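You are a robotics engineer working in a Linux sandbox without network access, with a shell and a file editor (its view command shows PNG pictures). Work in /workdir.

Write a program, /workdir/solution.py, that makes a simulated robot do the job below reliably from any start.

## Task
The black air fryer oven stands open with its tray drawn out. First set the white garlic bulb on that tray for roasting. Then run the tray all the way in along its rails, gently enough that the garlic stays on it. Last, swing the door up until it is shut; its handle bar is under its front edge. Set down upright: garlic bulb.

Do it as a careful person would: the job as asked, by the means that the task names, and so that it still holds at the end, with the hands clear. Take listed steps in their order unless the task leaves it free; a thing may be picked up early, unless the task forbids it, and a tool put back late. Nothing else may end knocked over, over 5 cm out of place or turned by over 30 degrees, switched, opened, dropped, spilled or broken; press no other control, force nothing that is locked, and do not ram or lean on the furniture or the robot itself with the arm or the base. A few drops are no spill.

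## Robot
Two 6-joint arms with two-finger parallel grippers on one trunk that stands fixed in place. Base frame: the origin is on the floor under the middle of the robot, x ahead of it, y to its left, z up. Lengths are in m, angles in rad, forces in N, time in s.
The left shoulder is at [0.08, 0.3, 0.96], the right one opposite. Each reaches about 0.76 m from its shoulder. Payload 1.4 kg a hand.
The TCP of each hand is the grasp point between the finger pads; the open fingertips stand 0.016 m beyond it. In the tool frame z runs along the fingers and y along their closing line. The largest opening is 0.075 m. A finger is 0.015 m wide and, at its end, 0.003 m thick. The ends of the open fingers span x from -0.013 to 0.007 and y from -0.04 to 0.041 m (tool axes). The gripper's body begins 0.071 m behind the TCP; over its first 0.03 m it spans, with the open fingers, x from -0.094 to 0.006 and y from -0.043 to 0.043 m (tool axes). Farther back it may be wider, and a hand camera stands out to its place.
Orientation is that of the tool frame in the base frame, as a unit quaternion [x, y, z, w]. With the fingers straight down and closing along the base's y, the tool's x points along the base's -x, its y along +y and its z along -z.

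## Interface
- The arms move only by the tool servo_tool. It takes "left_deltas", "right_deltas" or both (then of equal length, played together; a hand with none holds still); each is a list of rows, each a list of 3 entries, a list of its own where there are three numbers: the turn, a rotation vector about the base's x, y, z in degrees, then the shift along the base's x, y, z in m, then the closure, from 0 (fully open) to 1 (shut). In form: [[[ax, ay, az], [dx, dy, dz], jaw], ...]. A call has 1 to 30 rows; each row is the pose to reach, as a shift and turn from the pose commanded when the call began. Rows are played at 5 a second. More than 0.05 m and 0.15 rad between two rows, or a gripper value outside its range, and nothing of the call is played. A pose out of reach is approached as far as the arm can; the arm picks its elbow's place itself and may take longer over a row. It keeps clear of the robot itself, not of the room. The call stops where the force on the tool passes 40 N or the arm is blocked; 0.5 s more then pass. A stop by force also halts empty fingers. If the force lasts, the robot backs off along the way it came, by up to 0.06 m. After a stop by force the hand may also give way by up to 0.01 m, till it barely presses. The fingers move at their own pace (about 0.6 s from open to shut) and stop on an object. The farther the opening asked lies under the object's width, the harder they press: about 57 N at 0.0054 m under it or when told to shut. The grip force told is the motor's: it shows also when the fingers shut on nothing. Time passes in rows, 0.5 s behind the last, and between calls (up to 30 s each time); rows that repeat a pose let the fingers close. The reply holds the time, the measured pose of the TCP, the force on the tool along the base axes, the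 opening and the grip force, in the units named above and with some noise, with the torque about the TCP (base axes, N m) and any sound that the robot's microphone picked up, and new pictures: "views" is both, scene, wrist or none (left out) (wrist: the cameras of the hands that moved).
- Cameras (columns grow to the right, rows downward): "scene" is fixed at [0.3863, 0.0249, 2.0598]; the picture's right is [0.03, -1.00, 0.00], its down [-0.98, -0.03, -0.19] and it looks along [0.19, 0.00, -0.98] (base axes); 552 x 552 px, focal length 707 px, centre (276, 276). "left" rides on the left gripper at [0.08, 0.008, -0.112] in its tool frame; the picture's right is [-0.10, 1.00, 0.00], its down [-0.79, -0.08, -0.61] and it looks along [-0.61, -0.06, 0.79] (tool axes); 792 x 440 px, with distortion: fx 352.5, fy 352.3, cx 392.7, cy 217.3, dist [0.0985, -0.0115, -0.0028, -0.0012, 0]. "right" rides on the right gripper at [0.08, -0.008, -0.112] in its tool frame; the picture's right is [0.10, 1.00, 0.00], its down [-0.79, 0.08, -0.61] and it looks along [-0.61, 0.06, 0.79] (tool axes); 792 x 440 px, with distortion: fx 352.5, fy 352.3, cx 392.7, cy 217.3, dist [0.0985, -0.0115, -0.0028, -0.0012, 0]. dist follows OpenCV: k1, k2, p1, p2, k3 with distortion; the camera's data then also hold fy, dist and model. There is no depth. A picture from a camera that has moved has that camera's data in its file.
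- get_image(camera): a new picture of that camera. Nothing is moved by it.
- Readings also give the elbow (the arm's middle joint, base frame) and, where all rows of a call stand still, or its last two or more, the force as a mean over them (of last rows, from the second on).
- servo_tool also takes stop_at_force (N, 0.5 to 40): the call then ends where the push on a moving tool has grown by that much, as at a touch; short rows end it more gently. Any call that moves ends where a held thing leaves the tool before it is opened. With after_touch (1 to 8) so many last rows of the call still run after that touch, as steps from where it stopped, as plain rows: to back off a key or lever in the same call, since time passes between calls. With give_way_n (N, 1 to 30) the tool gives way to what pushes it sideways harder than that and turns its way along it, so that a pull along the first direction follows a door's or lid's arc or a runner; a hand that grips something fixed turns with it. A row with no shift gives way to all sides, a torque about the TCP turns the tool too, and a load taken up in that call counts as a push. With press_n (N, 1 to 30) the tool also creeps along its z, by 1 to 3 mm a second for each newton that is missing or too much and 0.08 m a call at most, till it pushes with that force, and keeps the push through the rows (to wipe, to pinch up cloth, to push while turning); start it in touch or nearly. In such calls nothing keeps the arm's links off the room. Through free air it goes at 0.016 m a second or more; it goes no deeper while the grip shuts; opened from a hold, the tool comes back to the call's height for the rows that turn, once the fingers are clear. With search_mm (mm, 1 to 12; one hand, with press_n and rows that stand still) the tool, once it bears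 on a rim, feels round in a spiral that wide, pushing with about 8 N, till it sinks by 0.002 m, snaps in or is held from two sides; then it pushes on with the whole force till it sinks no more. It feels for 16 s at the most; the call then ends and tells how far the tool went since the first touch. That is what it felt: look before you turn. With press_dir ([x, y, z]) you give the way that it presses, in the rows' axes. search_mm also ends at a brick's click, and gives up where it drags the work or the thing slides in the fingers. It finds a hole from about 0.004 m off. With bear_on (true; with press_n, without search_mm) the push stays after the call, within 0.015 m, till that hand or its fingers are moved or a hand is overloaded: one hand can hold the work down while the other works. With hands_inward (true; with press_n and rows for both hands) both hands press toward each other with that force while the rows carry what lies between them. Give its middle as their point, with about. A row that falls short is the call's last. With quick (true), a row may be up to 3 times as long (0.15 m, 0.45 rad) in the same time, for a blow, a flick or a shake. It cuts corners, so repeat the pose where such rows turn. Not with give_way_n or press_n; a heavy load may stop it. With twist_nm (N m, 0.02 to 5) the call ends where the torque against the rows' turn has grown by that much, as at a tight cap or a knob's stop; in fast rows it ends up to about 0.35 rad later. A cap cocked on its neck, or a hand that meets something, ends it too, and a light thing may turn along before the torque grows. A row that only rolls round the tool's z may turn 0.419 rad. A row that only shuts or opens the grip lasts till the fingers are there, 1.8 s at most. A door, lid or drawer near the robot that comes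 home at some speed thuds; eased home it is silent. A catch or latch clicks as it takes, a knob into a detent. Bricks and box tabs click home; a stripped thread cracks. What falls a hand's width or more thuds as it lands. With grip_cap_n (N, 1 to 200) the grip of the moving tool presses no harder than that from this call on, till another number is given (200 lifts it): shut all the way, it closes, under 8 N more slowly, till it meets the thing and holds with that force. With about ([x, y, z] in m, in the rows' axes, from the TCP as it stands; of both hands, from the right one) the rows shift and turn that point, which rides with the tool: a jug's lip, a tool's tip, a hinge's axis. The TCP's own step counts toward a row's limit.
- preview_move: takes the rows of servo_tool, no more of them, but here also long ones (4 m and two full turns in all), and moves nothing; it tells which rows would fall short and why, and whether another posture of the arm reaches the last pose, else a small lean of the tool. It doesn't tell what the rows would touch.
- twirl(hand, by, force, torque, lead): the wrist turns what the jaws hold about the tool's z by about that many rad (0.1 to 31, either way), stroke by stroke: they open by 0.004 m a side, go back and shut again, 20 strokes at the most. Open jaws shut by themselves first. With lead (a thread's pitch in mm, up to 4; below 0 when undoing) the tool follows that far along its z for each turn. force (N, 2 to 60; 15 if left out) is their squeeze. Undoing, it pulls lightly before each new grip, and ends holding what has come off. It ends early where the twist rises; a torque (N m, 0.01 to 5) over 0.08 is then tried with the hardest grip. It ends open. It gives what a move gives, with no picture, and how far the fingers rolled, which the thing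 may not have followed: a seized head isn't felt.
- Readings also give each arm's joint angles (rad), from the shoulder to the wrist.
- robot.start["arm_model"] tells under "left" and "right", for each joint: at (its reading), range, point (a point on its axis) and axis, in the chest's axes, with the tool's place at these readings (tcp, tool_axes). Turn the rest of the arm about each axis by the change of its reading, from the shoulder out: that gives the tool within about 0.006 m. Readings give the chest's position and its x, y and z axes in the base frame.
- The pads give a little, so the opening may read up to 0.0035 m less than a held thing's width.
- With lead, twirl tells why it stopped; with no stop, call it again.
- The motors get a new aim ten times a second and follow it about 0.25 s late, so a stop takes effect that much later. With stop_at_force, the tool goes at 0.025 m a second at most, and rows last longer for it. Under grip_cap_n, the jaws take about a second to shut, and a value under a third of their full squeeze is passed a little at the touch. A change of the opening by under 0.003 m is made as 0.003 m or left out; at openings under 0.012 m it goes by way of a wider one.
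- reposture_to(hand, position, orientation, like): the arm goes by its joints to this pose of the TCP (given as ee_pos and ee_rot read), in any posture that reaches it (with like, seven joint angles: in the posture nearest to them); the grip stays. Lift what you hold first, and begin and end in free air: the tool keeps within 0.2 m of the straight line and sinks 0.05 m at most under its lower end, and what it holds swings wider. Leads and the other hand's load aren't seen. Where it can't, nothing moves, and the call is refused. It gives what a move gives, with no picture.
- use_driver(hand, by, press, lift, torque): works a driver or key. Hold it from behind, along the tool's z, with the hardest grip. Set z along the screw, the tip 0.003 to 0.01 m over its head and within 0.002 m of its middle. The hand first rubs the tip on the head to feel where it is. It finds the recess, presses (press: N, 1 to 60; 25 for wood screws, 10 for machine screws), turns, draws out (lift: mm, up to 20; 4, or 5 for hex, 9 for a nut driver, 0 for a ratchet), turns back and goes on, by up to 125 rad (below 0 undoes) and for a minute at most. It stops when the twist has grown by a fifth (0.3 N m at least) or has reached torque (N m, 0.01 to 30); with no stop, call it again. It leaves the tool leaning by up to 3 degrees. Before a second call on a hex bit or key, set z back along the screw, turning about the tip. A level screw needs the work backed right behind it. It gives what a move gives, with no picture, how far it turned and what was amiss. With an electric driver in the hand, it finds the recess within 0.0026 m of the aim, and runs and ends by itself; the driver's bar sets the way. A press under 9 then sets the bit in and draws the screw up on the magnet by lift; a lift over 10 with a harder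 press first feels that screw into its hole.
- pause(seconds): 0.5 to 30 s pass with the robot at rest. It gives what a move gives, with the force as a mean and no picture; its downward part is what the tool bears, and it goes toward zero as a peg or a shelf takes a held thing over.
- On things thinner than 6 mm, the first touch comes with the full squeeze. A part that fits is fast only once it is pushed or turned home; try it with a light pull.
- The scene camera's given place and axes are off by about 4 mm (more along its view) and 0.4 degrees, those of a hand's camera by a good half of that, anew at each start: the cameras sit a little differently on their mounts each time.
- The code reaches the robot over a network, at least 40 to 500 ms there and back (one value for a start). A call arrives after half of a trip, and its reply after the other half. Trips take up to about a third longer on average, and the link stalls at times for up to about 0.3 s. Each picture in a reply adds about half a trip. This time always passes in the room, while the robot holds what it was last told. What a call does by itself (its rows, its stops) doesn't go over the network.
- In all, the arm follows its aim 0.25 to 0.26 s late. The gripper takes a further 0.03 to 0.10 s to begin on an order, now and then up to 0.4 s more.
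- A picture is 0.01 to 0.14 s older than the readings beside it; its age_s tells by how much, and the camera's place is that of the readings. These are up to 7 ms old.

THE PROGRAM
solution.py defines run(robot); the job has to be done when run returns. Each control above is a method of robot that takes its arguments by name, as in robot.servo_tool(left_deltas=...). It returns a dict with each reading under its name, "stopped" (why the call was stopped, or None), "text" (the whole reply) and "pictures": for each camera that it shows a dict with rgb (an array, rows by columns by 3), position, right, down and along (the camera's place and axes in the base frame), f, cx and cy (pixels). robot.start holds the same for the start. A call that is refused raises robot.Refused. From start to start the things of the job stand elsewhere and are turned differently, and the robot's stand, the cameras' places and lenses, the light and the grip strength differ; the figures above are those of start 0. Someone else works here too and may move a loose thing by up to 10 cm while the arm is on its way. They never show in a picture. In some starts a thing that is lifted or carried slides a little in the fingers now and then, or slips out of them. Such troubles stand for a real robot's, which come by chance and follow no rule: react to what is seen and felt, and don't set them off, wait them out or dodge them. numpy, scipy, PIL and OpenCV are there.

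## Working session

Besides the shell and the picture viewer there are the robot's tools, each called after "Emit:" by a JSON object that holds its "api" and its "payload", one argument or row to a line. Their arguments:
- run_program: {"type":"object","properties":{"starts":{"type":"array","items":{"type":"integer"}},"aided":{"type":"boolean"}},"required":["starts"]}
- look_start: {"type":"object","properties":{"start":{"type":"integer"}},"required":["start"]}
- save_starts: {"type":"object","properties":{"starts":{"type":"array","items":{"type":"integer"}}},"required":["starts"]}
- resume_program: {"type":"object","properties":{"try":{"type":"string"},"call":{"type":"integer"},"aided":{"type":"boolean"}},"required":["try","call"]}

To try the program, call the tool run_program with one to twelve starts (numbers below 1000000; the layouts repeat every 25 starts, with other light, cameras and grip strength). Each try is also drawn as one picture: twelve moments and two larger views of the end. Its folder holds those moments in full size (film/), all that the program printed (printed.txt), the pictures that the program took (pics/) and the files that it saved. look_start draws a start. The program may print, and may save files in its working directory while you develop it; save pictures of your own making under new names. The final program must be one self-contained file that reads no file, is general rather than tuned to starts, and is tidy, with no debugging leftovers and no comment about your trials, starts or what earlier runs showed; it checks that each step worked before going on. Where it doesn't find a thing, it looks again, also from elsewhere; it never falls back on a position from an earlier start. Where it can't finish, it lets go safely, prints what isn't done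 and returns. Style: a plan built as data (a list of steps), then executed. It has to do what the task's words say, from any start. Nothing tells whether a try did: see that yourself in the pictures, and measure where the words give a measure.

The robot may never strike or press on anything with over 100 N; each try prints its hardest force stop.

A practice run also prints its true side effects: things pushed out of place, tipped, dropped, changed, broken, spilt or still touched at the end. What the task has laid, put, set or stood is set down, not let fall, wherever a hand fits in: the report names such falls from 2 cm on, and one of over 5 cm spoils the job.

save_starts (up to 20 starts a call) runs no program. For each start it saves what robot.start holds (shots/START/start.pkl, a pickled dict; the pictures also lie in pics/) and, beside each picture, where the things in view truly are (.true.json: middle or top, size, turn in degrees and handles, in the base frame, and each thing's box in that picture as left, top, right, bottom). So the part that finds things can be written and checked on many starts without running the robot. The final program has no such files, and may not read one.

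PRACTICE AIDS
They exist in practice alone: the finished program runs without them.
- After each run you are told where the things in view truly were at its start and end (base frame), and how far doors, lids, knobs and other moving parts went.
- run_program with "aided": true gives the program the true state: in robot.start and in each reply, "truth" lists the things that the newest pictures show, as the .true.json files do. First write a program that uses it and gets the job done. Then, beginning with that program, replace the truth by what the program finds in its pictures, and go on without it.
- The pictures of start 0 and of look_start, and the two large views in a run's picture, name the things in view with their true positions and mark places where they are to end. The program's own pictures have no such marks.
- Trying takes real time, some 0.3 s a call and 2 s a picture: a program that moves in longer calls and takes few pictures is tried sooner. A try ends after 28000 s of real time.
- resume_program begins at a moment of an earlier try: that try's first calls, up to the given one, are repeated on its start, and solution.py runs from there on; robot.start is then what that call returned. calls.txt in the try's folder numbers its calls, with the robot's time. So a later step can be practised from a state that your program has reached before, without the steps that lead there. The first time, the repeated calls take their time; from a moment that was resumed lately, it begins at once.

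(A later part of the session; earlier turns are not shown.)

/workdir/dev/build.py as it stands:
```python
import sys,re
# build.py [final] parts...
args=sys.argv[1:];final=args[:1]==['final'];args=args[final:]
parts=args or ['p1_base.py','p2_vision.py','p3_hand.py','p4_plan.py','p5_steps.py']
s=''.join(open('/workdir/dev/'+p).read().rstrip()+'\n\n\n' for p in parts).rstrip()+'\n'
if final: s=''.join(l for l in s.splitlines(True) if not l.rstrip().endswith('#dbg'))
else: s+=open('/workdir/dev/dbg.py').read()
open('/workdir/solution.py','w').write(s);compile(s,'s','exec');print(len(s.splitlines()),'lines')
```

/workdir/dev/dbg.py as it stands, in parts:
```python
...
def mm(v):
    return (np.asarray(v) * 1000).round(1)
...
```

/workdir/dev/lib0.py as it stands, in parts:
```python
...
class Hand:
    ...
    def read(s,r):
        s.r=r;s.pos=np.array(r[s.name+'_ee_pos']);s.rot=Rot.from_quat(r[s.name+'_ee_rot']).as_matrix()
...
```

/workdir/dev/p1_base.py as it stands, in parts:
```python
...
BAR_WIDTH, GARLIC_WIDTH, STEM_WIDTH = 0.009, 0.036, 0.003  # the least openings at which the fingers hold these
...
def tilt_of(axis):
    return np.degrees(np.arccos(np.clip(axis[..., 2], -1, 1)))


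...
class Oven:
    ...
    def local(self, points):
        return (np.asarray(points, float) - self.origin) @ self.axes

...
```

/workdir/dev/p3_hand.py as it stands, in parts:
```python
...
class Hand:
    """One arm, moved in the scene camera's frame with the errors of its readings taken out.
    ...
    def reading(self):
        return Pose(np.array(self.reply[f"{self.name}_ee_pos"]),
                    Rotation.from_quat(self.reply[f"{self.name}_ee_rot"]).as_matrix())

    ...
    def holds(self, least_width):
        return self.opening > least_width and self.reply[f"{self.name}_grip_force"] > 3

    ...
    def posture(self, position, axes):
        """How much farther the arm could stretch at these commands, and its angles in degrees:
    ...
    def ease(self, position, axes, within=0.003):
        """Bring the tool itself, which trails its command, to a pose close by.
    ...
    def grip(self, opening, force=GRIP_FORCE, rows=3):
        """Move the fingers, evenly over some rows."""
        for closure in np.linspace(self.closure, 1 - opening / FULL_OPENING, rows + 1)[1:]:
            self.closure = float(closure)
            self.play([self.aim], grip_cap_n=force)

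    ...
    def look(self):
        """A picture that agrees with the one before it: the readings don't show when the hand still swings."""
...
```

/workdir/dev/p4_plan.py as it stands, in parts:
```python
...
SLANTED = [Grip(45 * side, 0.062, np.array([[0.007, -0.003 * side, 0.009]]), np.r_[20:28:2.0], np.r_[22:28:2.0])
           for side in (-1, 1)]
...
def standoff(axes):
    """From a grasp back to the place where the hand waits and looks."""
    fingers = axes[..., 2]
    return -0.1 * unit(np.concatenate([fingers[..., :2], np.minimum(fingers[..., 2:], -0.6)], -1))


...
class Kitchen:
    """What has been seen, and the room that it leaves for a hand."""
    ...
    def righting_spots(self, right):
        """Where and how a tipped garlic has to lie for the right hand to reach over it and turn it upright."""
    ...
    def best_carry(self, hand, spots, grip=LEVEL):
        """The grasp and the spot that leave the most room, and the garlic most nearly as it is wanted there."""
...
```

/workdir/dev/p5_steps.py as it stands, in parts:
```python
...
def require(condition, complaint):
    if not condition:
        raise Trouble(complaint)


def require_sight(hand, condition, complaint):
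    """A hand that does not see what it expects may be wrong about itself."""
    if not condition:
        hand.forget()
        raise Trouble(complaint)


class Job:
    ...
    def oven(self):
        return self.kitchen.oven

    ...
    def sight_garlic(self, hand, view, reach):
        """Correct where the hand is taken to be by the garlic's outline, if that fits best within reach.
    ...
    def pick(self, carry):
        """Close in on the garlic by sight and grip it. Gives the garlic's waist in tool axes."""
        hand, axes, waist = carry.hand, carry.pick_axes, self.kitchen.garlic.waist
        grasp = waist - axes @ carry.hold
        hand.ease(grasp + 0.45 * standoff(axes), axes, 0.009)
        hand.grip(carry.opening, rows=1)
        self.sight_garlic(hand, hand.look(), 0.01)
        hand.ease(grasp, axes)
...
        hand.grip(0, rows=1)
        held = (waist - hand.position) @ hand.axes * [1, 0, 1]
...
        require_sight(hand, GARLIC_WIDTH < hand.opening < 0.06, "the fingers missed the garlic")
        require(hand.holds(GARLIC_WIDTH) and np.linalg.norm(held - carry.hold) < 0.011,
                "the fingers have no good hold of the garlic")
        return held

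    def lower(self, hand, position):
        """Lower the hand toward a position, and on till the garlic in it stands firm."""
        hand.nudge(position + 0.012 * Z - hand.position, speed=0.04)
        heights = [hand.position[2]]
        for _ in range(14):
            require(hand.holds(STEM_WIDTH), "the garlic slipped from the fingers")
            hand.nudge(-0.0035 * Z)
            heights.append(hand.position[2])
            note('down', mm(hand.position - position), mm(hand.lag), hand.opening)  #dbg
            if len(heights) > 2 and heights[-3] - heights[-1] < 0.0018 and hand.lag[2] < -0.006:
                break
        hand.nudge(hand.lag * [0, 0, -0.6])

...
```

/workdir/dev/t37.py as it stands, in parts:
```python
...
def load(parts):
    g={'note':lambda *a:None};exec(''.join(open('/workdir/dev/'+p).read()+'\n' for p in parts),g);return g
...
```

Emit:
{"api": "resume_program", "payload": {
  "try": "050_start22",
  "call": 57,
  "aided": true
}}

```text
start 22: the program ran to its end; ended at 726 s after 217 calls; force stops 0; side effects: none; picture: runs/053_start22/film.png
truly, at the start (base frame, m): garlic bulb middle [0.707, -0.277, 0.943], turned -102.0 degrees; air fryer oven tray top [0.745, 0.17, 0.993], turned -90.0 degrees; air fryer oven tray middle [0.745, 0.17, 0.993], slid to 0.17 (shut 0.0, open 0.17); air fryer oven door middle [0.642, 0.17, 0.948], turned to 81.8 degrees (shut 0.0, open 88.0); hulled strawberry middle [0.625, -0.315, 0.932], turned -180.0 degrees; fruit tartlet middle [0.53, 0.4, 0.933]; snack tray middle [0.585, 0.43, 0.925], turned -176.0 degrees; fruit tartlet middle [0.6, 0.43, 0.933]; fruit tartlet middle [0.63, 0.351, 0.932]; can drawer middle [0.744, -0.11, 0.746], slid to 0.0 (shut 0.0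, open 0.432)
truly, at the end (base frame, m): garlic bulb middle [0.827, -0.272, 0.943], turned -136.0 degrees; air fryer oven tray top [0.745, 0.17, 0.993], turned -90.0 degrees; air fryer oven tray middle [0.745, 0.17, 0.993], slid to 0.17 (shut 0.0, open 0.17); air fryer oven door middle [0.642, 0.17, 0.948], turned to 81.8 degrees (shut 0.0, open 88.0); fruit tartlet middle [0.53, 0.4, 0.933]; hulled strawberry middle [0.625, -0.315, 0.932], turned -180.0 degrees; snack tray middle [0.585, 0.43, 0.925], turned -176.0 degrees; fruit tartlet middle [0.63, 0.351, 0.932]; fruit tartlet middle [0.6, 0.43, 0.933]; fruit tartlet middle [0.55, 0.5, 0.933]; fruit tartlet middle [0.63, 0.51, 0.933]
truly, parts that move: air fryer oven tray slides from 0 (shut) to 170 (open) mm: 170 at the start, 170 to 170 on the way, 170 at the end; air fryer oven door turns from 0 (shut) to 88 (open) degrees: 81.8 at the start, 81.8 to 81.8 on the way, 81.8 at the end; can drawer slides from 0 (shut) to 432 (open) mm: 0 at the start, 0 to 0 on the way, 0 at the end
Trying to set the garlic upright on the tray: the fingers missed the garlic.
Trying to set the garlic upright on the tray: the garlic is out of reach.
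Trying to set the garlic upright on the tray: the garlic is out of reach.
Trying to set the garlic upright on the tray: the garlic is out of reach.
Trying to set the garlic upright on the tray: the garlic is out of reach.
Trying to set the garlic upright on the tray: the garlic is out of reach.
Trying to set the garlic upright on the tray: the garlic is out of reach.
Trying to set the garlic upright on the tray: the garlic is out of reach.
Trying to set the garlic upright on the tray: the garlic is out of reach.
Trying to set the garlic upright on the tray: the garlic is out of reach.
Trying to set the garlic upright on the tray: the garlic is out of reach.
Trying to set the garlic upright on the tray: the garlic is out of reach.
Trying to set the garlic upright on the tray: the garlic is out of reach.
Trying to set the garlic upright on the tray: the garlic is out of reach.
Trying to set the garlic upright on the tray: the garlic is out of reach.
Trying to set the garlic upright on the tray: the garlic is out of reach.
Trying to set the garlic upright on the tray: the garlic is out of reach.
Trying to set the garlic upright on the tray: the garlic is out of reach.
Trying to set the garlic upright on the tray: the garlic is out of reach.
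Trying to set the garlic upright on the tray: the garlic is out of reach.
Trying to set the garlic upright on the tray: the garlic is out of reach.
Trying to set the garlic upright on the tray: the garlic is out of reach.
Trying to set the garlic upright on the tray: the garlic is out of reach.
Trying to set the garlic upright on the tray: the garlic is out of reach.
Not done: set the garlic upright on the tray; run the tray all the way in; swing the door shut
```

```bash
cd /workdir; sed -n 1,48p runs/053_start22/notes.txt | cut -c1-190; echo; sed -n '1,/released/p' runs/051_start93/notes.txt | grep -v -E "down|agree" | cut -c1-170 | head -50; sed -n '/^\[66\] carry!/,/^\[81\]/p' runs/050_start22/notes.txt | cut -c1-170
```

```text
[0] resumed ['stopped', 'text', 'time', 'left_ee_pos', 'left_ee_rot', 'left_wrist_force', 'left_mean force', 'left_moment', 'left_gripper_width', 'left_grip_force', 'left_joint angles', 'lef
    c1 r t109.6 n1 d[0. 0. 0.] j0.00 -> [ 333.1 -283.8 1033.3] F[-0.3, 1.2, -0.1] w0.075 g0.0  
[1] survey (array([776.5, 173.7, 914. ]), np.float64(0.0)) [ 804.6 -266.3  935. ] 0.676 [([0.803, -0.269, 0.943], 0)]
[1] carry right -0.0 -0.041 [-5.4 22.  45. ] [ 7. -3.  9.] [-209. -270.   21.] [21.9 22.  45. ] 0.0
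[1] lag right [-0.1  0.1  0. ]
    c2 r t114.7 n14 d[382.1  23.1 -18.4] j0.00 -> [ 708.8 -258.4 1015.6] F[-12.1, -0.8, -1.9] w0.075 g0.1  
    c3 r t115.5 n1 d[0. 0. 0.] j0.00 -> [ 709.2 -258.3 1016.6] F[-6.7, -0.7, -0.6] w0.075 g0.1  
    c4 r t116.4 n1 d[0. 0. 0.] j0.00 -> [ 709.3 -258.3 1016.7] F[-6.3, 0.1, -0.3] w0.075 g0.1  
[4] agree 0.004020106
[4] rough [ 29.1 -16.3 -24.2] 0.416
[4] level right doubt 2.694 miss [ 0.9 -3.2 -0.1]
[4] pick right miss [ 8.4 -9.   5.2] 0.433 [-4.6 19.2 46.5] [([0.803, -0.269, 0.943], 0)]
[4] state [ 0.3 -2.2  2.8 -3.3  0.1  0.8  0.  -0.2  0. ] [-6.7  4.4 -1.9]
[4] carry right -0.005 -0.059 [-5.4 22.  45. ] [ 7. -3.  9.] [-209. -270.   21.] [21.9 22.  45. ] 0.0
[4] lag right [ 5.8 -2.3 -1.8]
    c5 r t120.9 n14 d[  7.7  -7.6 -19.3] j0.00 -> [ 719.3 -265.5 1001.5] F[-6.8, -0.4, -1.3] w0.075 g0.1  
    c6 r t121.8 n1 d[0. 0. 0.] j0.00 -> [ 719.3 -265.6 1001.6] F[-7.0, 0.7, -0.8] w0.075 g0.1  
    c7 r t122.6 n1 d[0. 0. 0.] j0.00 -> [ 719.3 -265.6 1001.6] F[-7.0, 0.5, -1.9] w0.075 g0.0  
[7] agree 0.0055681276
[7] rough [22.6 -5.6 -1.3] 0.484
[7] level right doubt 2.0 miss [ 0.1 -0.1  0. ]
[7] pick right miss [15.5 -3.2 -0.4] 0.491 [-4.9 21.  46.1] [([0.803, -0.269, 0.943], 0)]
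[7] state [ 0.3 -2.3  2.8 -3.3  0.2  0.9  0.1 -0.2  0. ] [-14.1   4.7  -4.1]
[7] carry right -0.006 -0.065 [-5.4 20.  45. ] [ 7. -3.  9.] [-209.  -270.    21.4] [21.9 22.  45. ] 2.0
[7] lag right [ 3.5 -2.6 -6. ]
    c8 r t127.2 n14 d[ 7.2 -0.8  2.8] j0.00 -> [ 725.9 -266.4 1002.4] F[-7.3, 0.7, -0.5] w0.075 g0.1  
    c9 r t128.0 n1 d[0. 0. 0.] j0.00 -> [ 725.9 -266.4 1002.5] F[-8.1, 0.4, -0.4] w0.075 g0.1  
    c10 r t128.9 n1 d[0. 0. 0.] j0.00 -> [ 725.9 -266.5 1002.5] F[-6.4, 0.4, -1.6] w0.075 g0.1  
[10] agree 0.003962985
[10] rough [-9.4  2.7  0.5] 0.481
[10] level right doubt 2.0 miss [0.  0.1 0.1]
[10] pick right miss [-9.9  2.9  0.6] 0.48 [-4.9 20.3 46. ] [([0.803, -0.269, 0.943], 0)]
[10] state [ 0.3 -2.3  2.8 -3.3  0.1  0.8  0.1 -0.2  0.1] [-9.4  3.8 -2.8]
[10] carry right -0.005 -0.059 [-5.4 20.  45. ] [ 7. -3.  9.] [-209.  -270.    21.4] [21.9 22.  45. ] 2.0
[10] lag right [ 4.1 -2.5 -4.1]
    c11 r t133.5 n14 d[-4.7  1.3 -0.3] j0.00 -> [ 723.6 -266.4  995.5] F[3.4, 0.7, 0.8] w0.075 g0.1  
    c12 r t134.3 n1 d[0. 0. 0.] j0.00 -> [ 723.6 -266.4  995.4] F[4.4, 0.4, 0.7] w0.075 g0.1  
    c13 r t135.2 n1 d[0. 0. 0.] j0.00 -> [ 723.6 -266.5  995.4] F[4.0, 0.8, 0.8] w0.075 g0.1  
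[13] agree 0.0033907685
[13] rough [ 8.9 -2.1  0.5] 0.533
[13] level right doubt 2.0 miss [0.  0.1 0.1]
[13] pick right miss [ 8.9 -2.1  0.5] 0.533 [-4.7 20.6 46.1] [([0.803, -0.269, 0.943], 0)]
[13] state [ 0.3 -2.3  2.8 -3.3  0.1  0.9  0.1 -0.1  0.1] [-12.8   4.   -4.5]
[13] carry! right -0.005 -0.06 [-5.4 20.  45. ] [ 7. -3.  9.] [-209.  -270.    21.4] [21.9 22.  45. ] 2.0
    c14 r t137.9 n6 d[ 45.8  -5.2 -34. ] j0.00 -> [ 767.9 -269.2  970.6] F[-7.8, 0.0, 0.3] w0.075 g0.0  
    c15 r t138.9 n1 d[ 3.  -2.  -8.6] j0.00 -> [ 771.6 -273.2  961. ] F[-17.1, 1.0, -1.2] w0.075 g0.0  
    c16 r t140.3 n1 d[0. 0. 0.] j0.17 -> [ 771.4 -273.2  961.5] F[-3.5, 0.0, 0.7] w0.0634 g0.1  
    c17 r t141.1 n1 d[0. 0. 0.] j0.17 -> [ 771.4 -273.3  961.5] F[-2.8, 0.1, -0.4] w0.0634 g0.0  

[0] resumed ['stopped', 'text', 'time', 'left_ee_pos', 'left_ee_rot', 'left_wrist_force', 'left_mean force', 'left_moment', 'left_gripper_width', 'left_grip_force', 'left
    c1 r t17.1 n11 d[-291.7   -6.1   25.6] j0.00 -> [ 335.4 -280.3 1028.9] F[1.8, -2.0, -0.4] w0.075 g0.2  
    c2 r t17.8 n1 d[0. 0. 0.] j0.00 -> [ 335.3 -280.3 1028.8] F[1.9, -0.9, 1.4] w0.075 g0.0  
[2] survey (array([775.2, 158.5, 914. ]), np.float64(-1.0)) [ 807.  -272.8  935. ] 0.674 [([0.804, -0.261, 0.943], 0)]
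[2] carry right -0.001 -0.047 [-5.9 22.  45. ] [ 7. -3.  9.] [-229. -290.   21.] [19.7 22.  45. ] 0.0
[2] lag right [-5.3  1.2  1.2]
    c3 r t23.0 n15 d[387.6  12.7 -30.7] j0.00 -> [ 718.1 -264.4  999.4] F[-10.2, -0.4, -1.5] w0.075 g0.1  
    c4 r t23.8 n1 d[0. 0. 0.] j0.00 -> [ 718.1 -264.2  999.6] F[-6.3, 0.1, -0.7] w0.075 g0.0  
    c5 r t24.6 n1 d[0. 0. 0.] j0.00 -> [ 718.2 -264.2  999.7] F[-6.8, -0.6, -1.5] w0.075 g0.1  
[5] rough [ 0.6 10.3  2. ] 0.567
[5] level right doubt 2.836 miss [-1.2  0.5 -1.2]
[5] pick right miss [ 2.9  6.5 -0.3] 0.573 [-6.8 22.7 43.4] [([0.804, -0.261, 0.943], 0)]
[5] state [ 0.4  0.2 -0.6  0.8  1.7 -0.5 -0.1  0.  -0.1] [-2.4 -5.5  0.1]
[5] carry! right -0.003 -0.051 [-5.9 22.  45. ] [ 7. -3.  9.] [-229. -290.   21.] [19.7 22.  45. ] 0.0
    c6 r t27.5 n5 d[ 41.5  -0.2 -25.5] j0.00 -> [ 759.4 -265.2  975.3] F[-14.3, 0.3, -2.0] w0.075 g0.1  
    c7 r t28.9 n1 d[0. 0. 0.] j0.17 -> [ 759.5 -265.7  975.7] F[-3.0, -0.1, 1.4] w0.0619 g0.1  
    c8 r t29.6 n1 d[0. 0. 0.] j0.17 -> [ 759.6 -265.7  975.7] F[-2.8, 0.4, 0.4] w0.0619 g0.0  
    c9 r t30.5 n1 d[0. 0. 0.] j0.17 -> [ 759.6 -265.7  975.7] F[-3.0, 0.6, 0.6] w0.0619 g0.1  
[9] pick right miss [0.4 0.7 0.9] 0.558 [-6.1 21.3 45.3] [([0.804, -0.261, 0.943], 0)]
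[9] state [ 0.3  0.3 -0.7  0.9  1.7 -0.5 -0.1  0.  -0.1] [-2.9 -6.1 -0.6]
    c10 r t32.4 n5 d[ 35.   -2.1 -24.8] j0.17 -> [ 796.1 -265.8  953.6] F[-10.5, 0.2, 0.4] w0.0619 g0.1  
    c11 r t33.4 n2 d[ 1.4 -2.6 -6.3] j0.17 -> [ 797.9 -269.5  949.3] F[-6.7, -0.6, -0.2] w0.0619 g0.0  
    c12 r t34.3 n2 d[ 0.4  1.1 -2. ] j0.17 -> [ 798.1 -269.3  949.1] F[1.2, 0.1, 1.3] w0.0619 g0.1  
    c13 r t35.3 n2 d[ 0.3  0.9 -1.8] j0.17 -> [ 798.7 -269.   949.5] F[-6.4, 0.9, 0.5] w0.0619 g0.1  
[13] grasp [ 8.1 -2.  15. ] [-6.1 21.5 45.3] [ -2.5  -0.2 -10.7]
    c14 r t37.3 n1 d[-0. -0.  0.] j1.00 -> [ 800.4 -268.1  950.2] F[-10.1, 0.1, 0.0] w0.0464 g15.9  
[14] gripped [ 8.1 -3.9 13.7] 0.046 [-5.4 21.  45.8]
    c15 r t43.9 n30 d[-251.7  134.5   38.7] j1.00 -> [ 548.2 -137.5  965.4] F[8.0, 0.1, -1.3] w0.046 g16.0  
    c16 r t45.1 n3 d[-11.1   5.8  -5.2] j1.00 -> [ 536.  -131.9  960.9] F[3.5, 0.3, -0.5] w0.046 g16.0  
    c17 r t45.9 n1 d[-2.5  3.  -1.5] j1.00 -> [ 533.1 -128.9  958.2] F[3.9, 0.5, -1.3] w0.046 g16.3  
    c18 r t46.7 n1 d[ 0.   0.  -3.5] j1.00 -> [ 532.8 -129.   957.6] F[2.3, 0.1, -0.7] w0.046 g17.0  
    c19 r t47.5 n1 d[ 0.   0.  -3.5] j1.00 -> [ 533.1 -128.7  958. ] F[1.8, -1.1, 1.5] w0.046 g16.6  
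    c20 r t48.2 n1 d[ 0.   0.  -3.5] j1.00 -> [ 532.6 -128.7  957.3] F[0.6, -0.5, 1.6] w0.046 g16.4  
    c21 r t49.0 n1 d[ 0.   0.  -3.5] j1.00 -> [ 533.  -128.2  955. ] F[-0.3, -1.8, 0.3] w0.046 g16.0  
    c22 r t49.8 n1 d[ 0.   0.  -3.5] j1.00 -> [ 532.8 -128.3  951.2] F[1.0, -0.7, 3.4] w0.046 g16.4  
    c23 r t50.5 n1 d[ 0.   0.  -3.5] j1.00 -> [ 533.9 -128.3  949.3] F[0.0, 0.4, 2.9] w0.046 g16.2  
    c24 r t51.3 n1 d[ 0.   0.  -3.5] j1.00 -> [ 535.5 -127.7  949.2] F[2.0, -0.8, 1.8] w0.046 g16.7  
    c25 r t52.0 n1 d[ 0.   0.  -3.5] j1.00 -> [ 536.  -127.5  949. ] F[0.4, 0.6, 2.7] w0.046 g16.1  
    c26 r t52.8 n1 d[0.  0.  3.7] j1.00 -> [ 536.  -127.3  949.5] F[1.1, -0.7, -0.8] w0.046 g17.0  
    c27 r t53.5 n1 d[0. 0. 0.] j0.72 -> [ 536.  -127.3  949.3] F[0.3, -0.7, -0.3] w0.046 g16.4  
    c28 r t54.3 n1 d[0. 0. 0.] j0.45 -> [ 536.  -127.3  949.3] F[0.2, 0.2, 0.7] w0.046 g16.3  
    c29 r t55.3 n1 d[0. 0. 0.] j0.17 -> [ 535.9 -127.3  949.2] F[0.3, 0.0, 0.9] w0.0619 g0.1  
[29] released [ 9.7 -2.6 11.3] [20.1 20.9 44.9]
[66] carry! right 0.004 -0.022 [-13.4  18.   56. ] [ 9. -5. 11.] [ -17.7 -433.8   21. ] [-5.7 18.  56. ] 0.0
    c67 r t135.5 n6 d[ 45.5   3.8 -31.5] j0.00 -> [ 761.4 -264.3  976. ] F[-15.5, -2.2, -1.1] w0.075 g0.1  
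    c68 r t136.5 n2 d[  4.7   0.5 -10.9] j0.00 -> [ 766.3 -264.   964.6] F[-10.0, -1.4, 0.1] w0.075 g0.0  
    c69 r t138.0 n1 d[0. 0. 0.] j0.17 -> [ 766.7 -263.6  964.8] F[-2.7, -0.4, 0.5] w0.0634 g0.0  
    c70 r t138.8 n1 d[0. 0. 0.] j0.17 -> [ 766.7 -263.6  964.8] F[-3.2, -0.4, 0.9] w0.0634 g0.0  
    c71 r t139.7 n1 d[0. 0. 0.] j0.17 -> [ 766.7 -263.5  964.8] F[-3.2, -0.4, 0.6] w0.0634 g0.1  
[71] agree 0.0041606803
[71] pick right miss [-0.2 -0.3  1. ] 0.572 [-13.6  17.9  56.4] [([0.803, -0.269, 0.943], 0)]
[71] state [-0.2 -2.1  2.6 -3.3 -0.2  0.5  0.5 -0.1 -0.2] [-9.2  4.5 -5. ]
    c72 r t141.8 n5 d[ 33.1  -7.8 -25.2] j0.17 -> [ 799.5 -266.6  932.5] F[-4.8, 0.4, 0.1] w0.0634 g0.1  
    c73 r t142.6 n1 d[ 1.8 -6.2  1.9] j0.17 -> [ 803.6 -274.1  941.5] F[4.6, 1.1, 1.1] w0.0634 g0.1  
    c74 r t143.5 n1 d[-1.2  1.4 -7.3] j0.17 -> [ 802.9 -274.3  938.9] F[2.5, -0.1, 0.6] w0.0632 g0.0  
    c75 r t144.3 n1 d[ 0.1  1.6 -4.7] j0.17 -> [ 802.8 -272.7  938.4] F[-5.0, 0.2, 1.3] w0.0632 g0.1  
[75] grasp [11.3 -8.5 12.2] [-13.3  16.9  56.3] [ -0.8  -0.  -13.2]
    c76 r t148.9 n1 d[0. 0. 0.] j1.00 -> [ 803.3 -271.3  935.7] F[-1.7, -0.2, 0.4] w0.0 g7.4  
[76] gripped [ 8.6 -7.2 11.1] 0.0 [-13.   17.5  56.3]
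    c77 r t150.0 n1 d[0. 0. 0.] j0.72 -> [ 803.2 -271.2  935.5] F[-1.2, -0.2, 1.3] w0.0211 g0.0  
    c78 r t151.0 n1 d[0. 0. 0.] j0.45 -> [ 803.2 -271.3  935.5] F[-1.9, -0.4, 0.2] w0.041 g0.0  
    c79 r t152.0 n1 d[0. 0. 0.] j0.17 -> [ 804.1 -270.9  937.9] F[-1.1, 0.5, 1.7] w0.0619 g0.0  
[79] released [ 10.7 -14.5 -43. ] [-13.1  19.1  54.8]
    c80 r t154.2 n8 d[-55.4  15.2  50.2] j0.17 -> [ 747.6 -259.8  965.8] F[4.7, -0.8, -0.4] w0.0621 g0.1  
    c81 r t156.1 n1 d[0. 0. 0.] j0.00 -> [ 747.7 -260.6  965.3] F[-0.7, -0.7, 0.4] w0.075 g0.0  
[81] TROUBLE the fingers missed the garlic
```

```bash
cd /workdir; sed -n 48,72p runs/053_start22/notes.txt | cut -c1-190; sed -n '/^\[84\] carry!/,/^\[93\] grip/p' runs/049_start69/notes.txt | cut -c1-170;  sed -n '/^\[173\] carry!/,/^\[182\] grip/p' runs/049_start44/notes.txt | cut -c1-170
```

```text
    c17 r t141.1 n1 d[0. 0. 0.] j0.17 -> [ 771.4 -273.3  961.5] F[-2.8, 0.1, -0.4] w0.0634 g0.0  
    c18 r t142.0 n1 d[0. 0. 0.] j0.17 -> [ 771.4 -273.3  961.4] F[-3.2, 0.0, 1.4] w0.0634 g0.0  
[18] agree 0.003471664
[18] pick right miss [-5.   2.5  2.9] 0.552 [-5.8 19.8 44.8] [([0.803, -0.269, 0.943], 0)]
[18] state [ 0.2 -2.2  2.8 -3.3  0.1  0.8  0.1 -0.1  0.1] [-10.3   3.1  -6.6]
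    c19 r t144.0 n4 d[ 18.5  -1.6 -23.5] j0.17 -> [ 793.3 -273.1  947.2] F[12.6, 0.0, 2.1] w0.0634 g0.1  
    c20 r t145.2 n2 d[-1.1 -1.4 -9.2] j0.17 -> [ 791.7 -272.9  939. ] F[-14.5, -0.1, 1.3] w0.0634 g0.1  
    c21 r t146.2 n2 d[-0.1 -1.3 -3.4] j0.17 -> [ 791.7 -274.5  939.8] F[-2.4, 0.4, 2.2] w0.0634 g0.1  
[21] grasp [ 8.8 -3.8 24.8] [-4.9 19.6 45.7] [ -0.4  -4.8 -20.4]
    c22 r t150.8 n1 d[-0. -0.  0.] j1.00 -> [ 793.7 -276.   941.7] F[6.4, 0.1, 2.6] w0.0 g12.2  
[22] gripped [11.8 -4.7 23.2] 0.0 [-5.5 19.1 45.4]
    c23 r t151.8 n1 d[0. 0. 0.] j0.72 -> [ 793.4 -276.5  941.3] F[0.5, 0.7, 2.5] w0.0211 g0.1  
    c24 r t152.8 n1 d[0. 0. 0.] j0.45 -> [ 793.3 -276.5  941.3] F[2.0, 0.6, 3.1] w0.041 g0.0  
    c25 r t153.8 n1 d[0. 0. 0.] j0.17 -> [ 793.3 -276.5  941.3] F[1.3, 0.6, 3.2] w0.0621 g0.0  
[25] released [ 178.    44.4 -223.3] [-5.9 22.  44.2]
    c26 r t156.3 n9 d[-56.5   8.9  59.9] j0.17 -> [ 734.9 -272.8  974. ] F[6.9, 0.2, 0.5] w0.0621 g0.0  
    c27 r t157.7 n1 d[0. 0. 0.] j0.00 -> [ 735.3 -273.7  973.6] F[0.1, 0.2, 0.0] w0.075 g0.0  
[27] TROUBLE the fingers missed the garlic
    c28 r t161.8 n17 d[-404.9   -8.8   50.7] j0.00 -> [ 329.4 -278.7 1030.5] F[-0.8, -0.7, -1.1] w0.075 g0.0  
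    c29 r t162.6 n1 d[0. 0. 0.] j0.00 -> [ 329.4 -278.7 1030.5] F[-1.0, -0.6, -0.2] w0.075 g0.0  
[29] survey (array([776.5, 173.7, 914. ]), np.float64(0.0)) [ 829.1 -269.9  935. ] 0.708 [([0.827, -0.272, 0.943], 0)]
[29] lag right [ 0.6 -0.5 -0.5]
    c30 r t166.8 n15 d[353.4  44.9 -35. ] j0.00 -> [ 679.8 -235.6  999.8] F[-7.1, -2.1, -2.9] w0.075 g0.0  
    c31 r t167.7 n1 d[0. 0. 0.] j0.00 -> [ 680.5 -236.1 1000.3] F[0.2, -1.0, 0.6] w0.075 g0.1  
    c32 r t168.6 n1 d[0. 0. 0.] j0.00 -> [ 680.5 -236.  1000. ] F[-5.0, -1.6, -1.1] w0.075 g0.1  
[84] carry! right 0.001 -0.028 [11.2 22.  45. ] [ 7. -3.  9.] [ -41.8 -348.9   21.4] [10.2 24.  45. ] 2.0
    c85 r t175.1 n5 d[ 37.7   8.1 -15.9] j0.00 -> [ 733.4 -165.  1004.7] F[-7.5, -2.6, 0.6] w0.0749 g0.1  
    c86 r t176.3 n2 d[  6.    1.5 -12.8] j0.00 -> [ 740.3 -163.3  990.3] F[-8.1, -2.0, -1.1] w0.0749 g0.2  
    c87 r t177.6 n1 d[0. 0. 0.] j0.17 -> [ 740.9 -162.6  991.1] F[-2.0, -0.9, -1.5] w0.0618 g0.0  
    c88 r t178.6 n1 d[0. 0. 0.] j0.17 -> [ 740.9 -162.7  990.8] F[-1.9, -0.1, -0.1] w0.0618 g0.1  
    c89 r t179.6 n1 d[0. 0. 0.] j0.17 -> [ 740.9 -162.7  990.7] F[-2.4, 0.0, 0.3] w0.0618 g0.0  
[89] agree 0.008333043
[89] pick right miss [-0.5  0.  -1.8] 0.574 [11.1 21.8 45.1] [([0.785, -0.157, 0.943], 0)]
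[89] state [-0.8  1.8 -2.   3.  -1.7  0.2  0.3  0.1  0.3] [-1.4 -0.   1.9]
    c90 r t181.9 n5 d[ 33.2   6.5 -26.6] j0.17 -> [ 773.5 -156.2  966.3] F[-16.0, -2.9, -1.5] w0.0618 g0.1  
    c91 r t182.8 n1 d[ 7.6  1.8 -5.5] j0.17 -> [ 782.8 -154.5  972.1] F[-15.1, -2.6, -0.9] w0.0618 g0.0  
    c92 r t184.0 n2 d[ -1.4   0.3 -10.9] j0.17 -> [ 782.7 -154.   961.6] F[11.9, 0.3, 4.3] w0.0618 g0.1  
[92] grasp [ 7.7 -3.8  8. ] [11.5 21.  45.9] [ -2.6   0.7 -19.5]
    c93 r t185.7 n1 d[0. 0. 0.] j1.00 -> [ 782.1 -154.4  961. ] F[-17.2, -2.9, 1.0] w0.0477 g18.8  
[93] gripped [ 7.3 -3.2  8.3] 0.048 [11.8 20.8 46.2]
[173] carry! right 0.001 -0.028 [ 17.4  22.  -45. ] [7. 3. 9.] [ -33.6 -335.9   21.4] [ 10.2  24.  -45. ] 2.0
    c174 r t345.5 n6 d[ 39.4  15.3 -27.1] j0.00 -> [ 740.2 -172.3 1004.7] F[-2.9, -1.4, 0.1] w0.0749 g0.0  
    c175 r t346.7 n2 d[  5.    1.8 -12.5] j0.00 -> [ 746.2 -171.3  991.5] F[-7.4, -1.3, -0.8] w0.0749 g0.0  
    c176 r t348.2 n1 d[0. 0. 0.] j0.17 -> [ 746.3 -171.   992.4] F[-3.8, -1.1, -0.4] w0.0632 g0.0  
    c177 r t349.2 n1 d[0. 0. 0.] j0.17 -> [ 746.3 -171.   992.4] F[-3.3, -1.3, 0.5] w0.0632 g0.0  
    c178 r t350.3 n1 d[0. 0. 0.] j0.17 -> [ 746.3 -170.9  992.3] F[-3.3, -0.5, 0.4] w0.0632 g0.1  
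[178] agree 0.006646019
[178] pick right miss [-2.4 -1.7 -1. ] 0.529 [ 17.2  22.1 -45.2] [([0.79, -0.168, 0.943], 0)]
[178] state [-0.9  1.2 -1.2  2.8 -1.5  0.4  0.3  0.2  0.1] [ -5.3 -13.5   0.1]
    c179 r t352.7 n5 d[ 31.7  10.2 -27.6] j0.17 -> [ 778.9 -161.1  964. ] F[-15.5, -4.2, -0.7] w0.0632 g0.2  
    c180 r t353.8 n1 d[ 5.1  2.8 -3.1] j0.17 -> [ 785.7 -158.3  971.4] F[-14.6, -4.4, -0.3] w0.0632 g0.1  
    c181 r t355.0 n2 d[ -1.7   0.1 -10.3] j0.17 -> [ 786.1 -157.3  962.9] F[11.4, 1.9, 4.5] w0.0632 g0.0  
[181] grasp [9.  4.9 7.1] [ 17.1  20.2 -45.5] [ -4.8   1.5 -19.4]
    c182 r t356.8 n1 d[0. 0. 0.] j1.00 -> [ 785.4 -157.2  958.4] F[-1.9, 0.0, 1.7] w0.0464 g20.4  
[182] gripped [6.1 1.5 6.2] 0.046 [ 17.1  20.5 -45.5]
```

```bash
cd /workdir/dev; cat > t42.py <<'E'
import pickle,sys
def note(*a): pass
exec(''.join(open('/workdir/dev/'+p).read()+'\n' for p in ['p1_base.py','p2_vision.py','p3_hand.py','p4_plan.py']))
def ypr(R): return Rotation.from_matrix(R @ np.array([-Z, Y, X])).as_euler("ZYX", degrees=True).round(1)
class R: start=pickle.load(open('../runs/033_start70/log.pkl','rb'))[0][2]
r=Hand(R,'right')
for run,cs in (('053_start22',range(14,23)),('051_start93',range(6,15))):
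    L=pickle.load(open(f'../runs/{run}/log.pkl','rb'))
    for c in cs:
        r.reply=L[c][2]; sp,an=r.posture(*r.reading)
        print(c,r.reading.position,ypr(r.reading.axes),round(sp*1000,1),an.round(0),np.degrees(r.reply['right_joint angles']).round(1), np.round(L[c][1]['right_deltas'][-1][0],1))
E
python3 t42.py; cd ..; grep -h -A3 -E "^\[[0-9]+\] grasp" runs/0{2,3,4}*/notes.txt | grep -E "grasp|gripped" | awk '{$1="";print}' | paste - - | awk '{print}' | grep -E "0\.0[345]" | python3 -c "
import sys,re
import numpy as np
R=[]
for l in sys.stdin:
    v=re.findall(r'\[([^\]]*)\]',l)
    if 'gripped' not in l: continue
    a=np.array(v[0].split(),float); b=np.array(re.search(r'gripped \[([^\]]*)\]',l).group(1).split(),float)
    R.append(np.r_[a,b])
R=np.array(R); print(len(R)); i=np.argsort(-np.linalg.norm(R[:,:3]-[3,0,8],axis=1)); print(R[i[:20]])
"
```

```text
14 [ 0.7679 -0.2692  0.9706] [-6.  22.  43.5] 23.4 [ 2.  2. 20. -7. 46.] [ 1.6 57.7  0.  48.5  6.  97.  46.3] [-1.  -0.5 -0.3]
15 [ 0.7716 -0.2732  0.961 ] [-6.2 22.7 43.5] 20.1 [ 1.  2. 21. -7. 46.] [ 1.2 59.8  0.  46.1  7.  96.8 46.3] [0.3 0.9 0.1]
16 [ 0.7714 -0.2732  0.9615] [-6.2 22.7 43.5] 20.3 [ 1.  2. 21. -7. 46.] [ 1.2 59.6  0.  46.3  6.9 96.8 46.3] [-0. -0. -0.]
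17 [ 0.7714 -0.2733  0.9615] [-6.2 22.7 43.5] 20.3 [ 1.  2. 21. -7. 46.] [ 1.2 59.6  0.  46.3  6.9 96.8 46.3] [-0. -0.  0.]
18 [ 0.7714 -0.2733  0.9614] [-6.2 22.7 43.5] 20.3 [ 1.  2. 21. -7. 46.] [ 1.2 59.6  0.  46.3  6.9 96.8 46.3] [-0. -0.  0.]
19 [ 0.7933 -0.2731  0.9472] [-5.7 21.9 43.9] 4.6 [ 1. -4. 26. -6. 46.] [ 1.1 70.1  0.  29.9 12.  96.3 46.3] [0.2 0.2 0.3]
20 [ 0.7917 -0.2729  0.939 ] [-5.3 22.7 44.5] 5.8 [ 1. -3. 26. -6. 47.] [ 0.9 70.   0.  31.5 11.3 95.6 46.8] [-0.   1.  -0.1]
21 [ 0.7917 -0.2745  0.9398] [-5.4 22.4 44.4] 6.3 [ 1. -2. 25. -6. 47.] [ 0.8 69.8  0.  31.7 11.1 95.7 46.8] [-0.6  0.3 -0.3]
22 [ 0.7937 -0.276   0.9417] [-5.9 22.  44.2] 5.2 [ 1. -3. 25. -6. 47.] [ 0.8 70.3  0.  30.8 11.1 96.2 46.7] [ 0.  0. -0.]
6 [ 0.7594 -0.2652  0.9753] [-4.4 21.  46.2] 33.8 [ 1.  5. 16. -5. 48.] [ 1.5 53.9  0.  55.7  1.5 95.4 48.3] [ 1.4 -0.8  0.3]
7 [ 0.7595 -0.2657  0.9757] [-4.4 20.9 46.6] 34.0 [ 1.  5. 16. -5. 49.] [ 1.4 53.9  0.  55.7  1.5 95.5 48.7] [-0.  0.  0.]
8 [ 0.7596 -0.2657  0.9757] [-4.4 20.9 46.6] 33.9 [ 1.  5. 16. -5. 49.] [ 1.4 53.9  0.  55.7  1.5 95.5 48.7] [ 0. -0.  0.]
9 [ 0.7596 -0.2657  0.9757] [-4.4 20.9 46.6] 33.9 [ 1.  5. 16. -5. 49.] [ 1.4 53.9  0.  55.7  1.5 95.5 48.7] [0. 0. 0.]
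10 [ 0.7961 -0.2658  0.9536] [-4.4 21.4 46.5] 2.4 [ 1. -7. 28. -5. 49.] [ 1.3 71.7  0.  25.9 13.9 95.4 48.6] [-0.3  0.7  0.3]
11 [ 0.7979 -0.2695  0.9493] [-4.6 21.4 46.6] 1.7 [ 1. -7. 29. -5. 49.] [ 1.  73.1  0.  24.2 14.2 95.2 48.6] [ 0.  0. -0.]
12 [ 0.7981 -0.2693  0.9491] [-4.5 21.3 46.6] 1.9 [ 1. -7. 28. -5. 49.] [ 1.  73.1  0.  24.3 14.  95.1 48.6] [-0. -0.  0.]
13 [ 0.7987 -0.269   0.9495] [-4.5 21.1 46.5] 1.7 [ 1. -7. 28. -5. 49.] [ 1.  73.3  0.  23.9 14.  95.1 48.6] [-0.  0.  0.]
14 [ 0.8004 -0.2681  0.9502] [-3.8 20.6 47.1] 1.2 [ 1. -8. 28. -4. 49.] [ 0.9 73.6  0.  23.7 13.3 94.4 48.8] [ 0. -0. -0.]
203
[[17.4 15.7 13.8 17.4 15.7 13.8]
 [21.2  0.  16.4 21.2  0.  16.4]
 [20.8 -0.  15.5 20.8 -0.  15.5]
 [17.6 -5.8 18.9 19.8 -0.  16.3]
 [ 0.6 -1.7 -5.4  0.9 -0.  -5.9]
 [-8.3 -0.   2.8 -8.3 -0.   2.8]
 [11.6  7.6 11.5 11.6  7.6 11.5]
 [-6.8 -0.7  1.7 -4.5  0.   3.1]
 [-6.6  0.   1.9 -6.6  0.   1.9]
 [-5.6  0.5  2.  -6.2  0.   1.8]
 [-5.6 -0.6  2.1 -3.4 -0.   3.7]
 [-5.9 -1.2  3.3 -5.  -0.   3.2]
 [-5.5  0.2  2.6 -8.7 -0.   0.9]
 [10.  -5.5 12.2 10.  -5.5 12.2]
 [-5.7 -0.1 12.6 -7.9 -0.   7.8]
 [-4.3 -0.3  1.5 -6.8  0.   1.8]
 [-4.8  0.6  2.8 -3.5  0.   2.5]
 [-4.7  0.   3.4 -4.7  0.   3.4]
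 [-3.1  0.3  1.7 -3.   0.   1.5]
 [-4.6 -0.3  4.2 -1.1  0.   3.3]]
```

```bash
cd /workdir/dev; python3 - <<'E'
def sub(s,a,b):
    assert s.count(a)==1,(s.count(a),a)
    return s.replace(a,b)
s=open('p5_steps.py').read()
a=s.index('        grasp = waist - axes @ carry.hold\n'); b=s.index('    def lower(')
s=s[:a]+'''        grasp = waist - axes @ carry.hold

        def held():
            return (waist - hand.position) @ hand.axes * [1, 0, 1]

        hand.ease(grasp + 0.45 * standoff(axes), axes, 0.009)
        hand.grip(carry.opening, rows=1)
        self.sight_garlic(hand, hand.look(), 0.01)
        hand.ease(grasp, axes)
        note('grasp', mm((waist - hand.position) @ hand.axes), ypr(hand.axes), mm(hand.lag))  #dbg
        require(np.linalg.norm(held() - carry.hold) < 0.013, "the fingers did not get round the garlic")
        hand.grip(0, rows=1)
        note('gripped', mm((waist - hand.position) @ hand.axes), hand.opening, ypr(hand.axes))  #dbg
        require_sight(hand, GARLIC_WIDTH < hand.opening < 0.06, "the fingers missed the garlic")
        require(hand.holds(GARLIC_WIDTH) and np.linalg.norm(held() - carry.hold) < 0.011,
                "the fingers have no good hold of the garlic")
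        return held()

'''+s[b:]
open('p5_steps.py','w').write(s)
E
cat > e15.py <<'E'
_next = Kitchen.next_carry
def forced(self, hands, left, right):
    if self.oven.local(self.garlic.waist)[0] > -0.12 and tilt_of(self.garlic.axis) > 30:
        spots = self.righting_spots(right)
        return max((self.best_carry(right, spots, g) for g in SLANTED), key=lambda c: c.merit)
    return _next(self, hands, left, right)
Kitchen.next_carry = forced
_init = Job.__init__
def init(self, robot):
    _init(self, robot); self.maybe_tipped = True
Job.__init__ = init
PLAN = PLAN[:1] + PLAN[-1:]
E
python3 build.py p1_base.py p2_vision.py p3_hand.py p4_plan.py p5_steps.py e15.py
```

```text
1446 lines
```

Emit:
{"api": "resume_program", "payload": {
  "try": "049_start69",
  "call": 138,
  "aided": true
}}

```text
start 69: the program ran to its end; ended at 662 s after 179 calls; force stops 0; side effects: none; picture: runs/054_start69/film.png
truly, at the start (base frame, m): garlic bulb middle [0.745, -0.131, 0.943], turned -63.0 degrees; air fryer oven tray top [0.745, 0.17, 0.993], turned -90.0 degrees; air fryer oven tray middle [0.745, 0.17, 0.993], slid to 0.17 (shut 0.0, open 0.17); air fryer oven door middle [0.642, 0.17, 0.948], turned to 81.8 degrees (shut 0.0, open 88.0); fruit tartlet middle [0.53, 0.4, 0.933]; hulled strawberry middle [0.625, -0.198, 0.932], turned -180.0 degrees; snack tray middle [0.585, 0.43, 0.925], turned -176.0 degrees; fruit tartlet middle [0.55, 0.5, 0.933]; fruit tartlet middle [0.6, 0.43, 0.933]; fruit tartlet middle [0.63, 0.351, 0.932]; fruit tartlet middle [0.63, 0.51, 0.933]; can drawer middle [0.744, -0.11, 0.746], slid to 0.0 (shut 0.0, open 0.432)
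truly, at the end (base frame, m): garlic bulb middle [0.684, 0.17, 1.023], turned -12.0 degrees; air fryer oven tray top [0.745, 0.17, 0.993], turned -90.0 degrees; air fryer oven tray middle [0.745, 0.17, 0.993], slid to 0.17 (shut 0.0, open 0.17); air fryer oven door middle [0.642, 0.17, 0.948], turned to 81.8 degrees (shut 0.0, open 88.0); fruit tartlet middle [0.53, 0.4, 0.933]; snack tray middle [0.585, 0.43, 0.925], turned -176.0 degrees; hulled strawberry middle [0.625, -0.198, 0.932], turned -180.0 degrees; fruit tartlet middle [0.63, 0.351, 0.932]; fruit tartlet middle [0.6, 0.43, 0.933]; fruit tartlet middle [0.55, 0.5, 0.933]; fruit tartlet middle [0.63, 0.51, 0.933]
truly, parts that move: air fryer oven tray slides from 0 (shut) to 170 (open) mm: 170 at the start, 170 to 170 on the way, 170 at the end; air fryer oven door turns from 0 (shut) to 88 (open) degrees: 81.8 at the start, 81.8 to 81.8 on the way, 81.8 at the end; can drawer slides from 0 (shut) to 432 (open) mm: 0 at the start, 0 to 0 on the way, 0 at the end; air fryer oven dial turns from 0 (shut) to 270 (open) degrees: 0 at the start, 0 to 0 on the way, 0 at the end
Trying to set the garlic upright on the tray: the garlic slipped from the fingers.
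Trying to set the garlic upright on the tray: the fingers missed the garlic.
Trying to set the garlic upright on the tray: the garlic slipped from the fingers.
Done.
```

Emit:
{"api": "resume_program", "payload": {
  "try": "050_start6",
  "call": 100,
  "aided": true
}}

```text
start 6: the program ran to its end; ended at 413 s after 107 calls; force stops 0; side effects: none; picture: runs/055_start6/film.png
truly, at the start (base frame, m): garlic bulb middle [0.703, -0.177, 0.943], turned 38.0 degrees; air fryer oven tray top [0.745, 0.12, 0.993], turned -90.0 degrees; air fryer oven tray middle [0.745, 0.12, 0.993], slid to 0.17 (shut 0.0, open 0.17); air fryer oven door middle [0.642, 0.12, 0.948], turned to 81.8 degrees (shut 0.0, open 88.0); fruit tartlet middle [0.53, 0.35, 0.933]; fruit tartlet middle [0.55, 0.45, 0.933]; snack tray middle [0.585, 0.38, 0.925], turned -176.0 degrees; fruit tartlet middle [0.6, 0.38, 0.933]; fruit tartlet middle [0.63, 0.301, 0.932]; hulled strawberry middle [0.742, -0.33, 0.932], turned -180.0 degrees; fruit tartlet middle [0.63, 0.46, 0.933]; can drawer middle [0.744, -0.16, 0.746], slid to 0.0 (shut 0.0, open 0.432)
truly, at the end (base frame, m): garlic bulb middle [0.683, 0.118, 1.023], turned -124.0 degrees; air fryer oven tray top [0.745, 0.12, 0.993], turned -90.0 degrees; air fryer oven tray middle [0.745, 0.12, 0.993], slid to 0.17 (shut 0.0, open 0.17); air fryer oven door middle [0.642, 0.12, 0.948], turned to 81.8 degrees (shut 0.0, open 88.0); fruit tartlet middle [0.53, 0.35, 0.933]; snack tray middle [0.585, 0.38, 0.925], turned -176.0 degrees; fruit tartlet middle [0.55, 0.45, 0.933]; fruit tartlet middle [0.6, 0.38, 0.933]; fruit tartlet middle [0.63, 0.301, 0.932]; fruit tartlet middle [0.63, 0.46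, 0.933]; hulled strawberry middle [0.744, -0.34, 0.932], turned 173.0 degrees
truly, parts that move: air fryer oven tray slides from 0 (shut) to 170 (open) mm: 170 at the start, 170 to 170 on the way, 170 at the end; air fryer oven door turns from 0 (shut) to 88 (open) degrees: 81.8 at the start, 81.8 to 81.8 on the way, 81.8 at the end; can drawer slides from 0 (shut) to 432 (open) mm: 0 at the start, 0 to 0 on the way, 0 at the end; air fryer oven dial turns from 0 (shut) to 270 (open) degrees: 0 at the start, 0 to 0 on the way, 0 at the end
Done.
```

```bash
cd /workdir; for s in 054_start69 055_start6; do echo == $s; grep -E "carry!|grasp|gripped|released|TROUBLE|survey|SETTLE|held thing|inspect" runs/$s/notes.txt | sed -e 's/(array.*float64([-0-9.]*))//' | cut -c1-170; done
```

```text
== 054_start69
[1] survey  [ 717.9 -245.6  935. ] 0.695 [([0.716, -0.252, 0.931], 123)]
[7] inspect right [-19, 12] 124.0 -120.0 0.634 [([0.716, -0.252, 0.931], 123)]
[10] carry! right 0.005 -0.03 [ 12.7  26.  -45. ] [7. 3. 9.] [-229.  -410.    23.8] [-65.  26. -45.] 124.0
[17] grasp [8.1 2.7 9.1] [ 12.8  25.6 -45.2] [ 3.9  2.2 -3.3]
[18] gripped [8.5 3.2 8.8] 0.044 [ 12.7  25.5 -45.3]
    c19 r t315.3 n26 d[-185.5    6.8   23.2] j1.00 -> [ 661.3 -234.7 1015.4] F[10.1, 2.3, 3.5] w0.009 g0.1 stopped in row 11 (right hand): the held thing left the tool; t
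[20] SETTLE [-129.3    8.6  -31.8]
[23] released [110.   61.2 -41.2] [ -8.3  41.9 -35.4]
[25] TROUBLE the garlic slipped from the fingers
[27] survey  [ 695.5 -258.5  935. ] 0.652 [([0.69, -0.26, 0.932], 105)]
[33] inspect right [-20, 11] 108.0 -170.0 0.574 [([0.69, -0.26, 0.932], 105)]
[36] carry! right 0.005 -0.026 [ 11.7  26.  -45. ] [7. 3. 9.] [-229. -450.   25.] [-61.8  26.  -45. ] 108.0
[43] grasp [ 7.3  4.5 10. ] [ 11.6  25.3 -45.4] [ 1.2  2.5 -8.1]
[44] gripped [9.9 8.8 9.2] 0.029 [ 11.5  24.4 -45.9]
[47] released [  62.9   56.  -139.6] [  9.9  22.8 -47.6]
[49] TROUBLE the fingers missed the garlic
[51] survey  [ 697.  -266.1  935. ] 0.578 [([0.692, -0.267, 0.932], 105)]
[57] inspect right [-29, 11] 108.0 -170.0 0.532 [([0.692, -0.267, 0.932], 105)]
[60] carry! right 0.005 -0.024 [  3.  26. -45.] [7. 3. 9.] [-229. -450.   25.] [-69.8  26.  -45. ] 108.0
[67] grasp [ 9.1  2.9 10.8] [  2.9  25.3 -45.2] [ 1.7 -2.6 -9. ]
[68] gripped [8.  3.1 8.8] 0.041 [  2.7  25.4 -45.3]
[79] released [11.8 -0.2  9.1] [-67.8  25.  -40.7]
[83] survey  [ 545.  -270.9  935. ] 0.625 [([0.544, -0.263, 0.932], 105)]
[89] inspect right [-52, 11] 108.0 110.0 0.564 [([0.544, -0.263, 0.932], 105)]
[92] carry! right 0.014 0.008 [ -72.5   50.  -180. ] [-2.  0.  5.] [-209.  -270.    21.5] [21.6 22.   0. ] 2.338
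[99] grasp [-2.1  0.4  3.5] [-73.4  49.6 178.1] [-0.3 -1.7  5.6]
[100] gripped [-2.2  0.3  3.4] 0.05 [-73.4  49.6 178.1]
    c101 r t496.6 n30 d[  8.7 164.2  13.4] j1.00 -> [ 545.8 -256.8  969.7] F[0.8, 0.4, -1.5] w0.031 g0.0 stopped in row 6 (right hand): the held thing left the tool; the 
[102] SETTLE [  7.8 158.4  -4.9]
[105] released [-141.5  -55.9  -68.7] [ -70.6   51.1 -174.3]
[107] TROUBLE the garlic slipped from the fingers
[109] survey  [ 554.2 -287.2  935. ] 0.623 [([0.554, -0.279, 0.932], 105)]
[115] inspect right [-54, 1] 108.0 100.0 0.567 [([0.554, -0.279, 0.932], 105)]
[118] carry! right 0.014 0.007 [-74.3  70.  180. ] [-2.  0.  5.] [-209.  -270.    22.1] [21.6  4.  -0. ] 5.781
[125] grasp [-3.5  0.5  7.4] [ -72.9   69.9 -178.4] [-0.1 -2.2 -5.5]
[126] gripped [-2.6  0.8  5.1] 0.051 [ -73.9   69.9 -179.4]
[138] released [3.  0.4 3.8] [21.2  2.7 -0.3]
[142] survey  [ 561.2 -104.4  935. ] 0.708 [([0.564, -0.105, 0.943], 0)]
[145] carry! left 0.014 0.02 [-6.9 30.   0. ] [-2.  0.  5.] [-96.   0. 100.] [-12.1  30.    0. ] 0.0
[152] grasp [-2.2  1.   6.3] [-6.7 30.1  0.1] [ 3.3  0.7 -4. ]
[153] gripped [-0.7  2.8  3.8] 0.044 [-7.1 29.4 -0.1]
[166] released [-1.5  0.2 -3.4] [-11.8  29.2   0. ]
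[170] survey  [ 682.9  170.6 1014. ] 0.705 [([0.684, 0.17, 1.023], 0)]
[176] inspect left [-43, 20] 0.0 0.0 0.494 [([0.684, 0.17, 1.023], 0)]
== 055_start6
[1] survey  [ 753.8 -289.3  935. ] 0.653 [([0.755, -0.293, 0.931], 123)]
[7] inspect right [-31, 16] 124.0 180.0 0.579 [([0.755, -0.293, 0.931], 123)]
[10] carry! right 0.005 -0.026 [  0.9  26.  -45. ] [7. 3. 9.] [-229.  -430.    23.8] [-65.1  26.  -45. ] 124.0
[19] grasp [10.6  5.9  9.7] [  1.1  24.7 -44.8] [  0.6  -3.1 -20.5]
[20] gripped [7.1 3.2 6.8] 0.044 [  1.3  24.6 -44.7]
[32] released [7.4 7.7 7. ] [-66.4  25.4 -45.3]
[36] survey  [ 546.7 -308.1  935. ] 0.629 [([0.551, -0.303, 0.931], 123)]
[42] inspect right [-56, 7] 124.0 110.0 0.628 [([0.551, -0.303, 0.931], 123)]
[45] carry! right 0.014 0.008 [-68.6  54.  180. ] [-2.  0.  5.] [-229.  -270.    21.5] [17.5  4.   0. ] 2.32
[52] grasp [-1.9  0.5  6. ] [ -67.7   53.8 -178.7] [ 2.3 -2.4 -6.4]
[53] gripped [-0.3  0.5  2.6] 0.051 [ -68.3   53.7 -179.3]
[66] released [-0.7 -0.3 -0.2] [17.6  3.6  0. ]
[70] survey  [ 543.8 -149.6  935. ] 0.704 [([0.553, -0.153, 0.943], 0)]
[73] carry! left 0.014 0.019 [-18.9  28.   -0. ] [-2.  0.  5.] [-96.    0.  100.4] [-7.3 30.   0. ] 2.0
[80] grasp [-4.  -0.2  5.7] [-18.9  27.8  -0. ] [ 2.8  0.2 -4.4]
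[81] gripped [-1.2  0.4  5.2] 0.045 [-19.2  27.9   0. ]
[94] released [-4.5  1.  -3.5] [-7.3 29.5 -0.2]
[98] survey  [ 674.1  121.  1014. ] 0.747 [([0.683, 0.118, 1.023], 0)]
[104] inspect left [-48, 15] 0.0 0.0 0.553 [([0.683, 0.118, 1.023], 0)]
```

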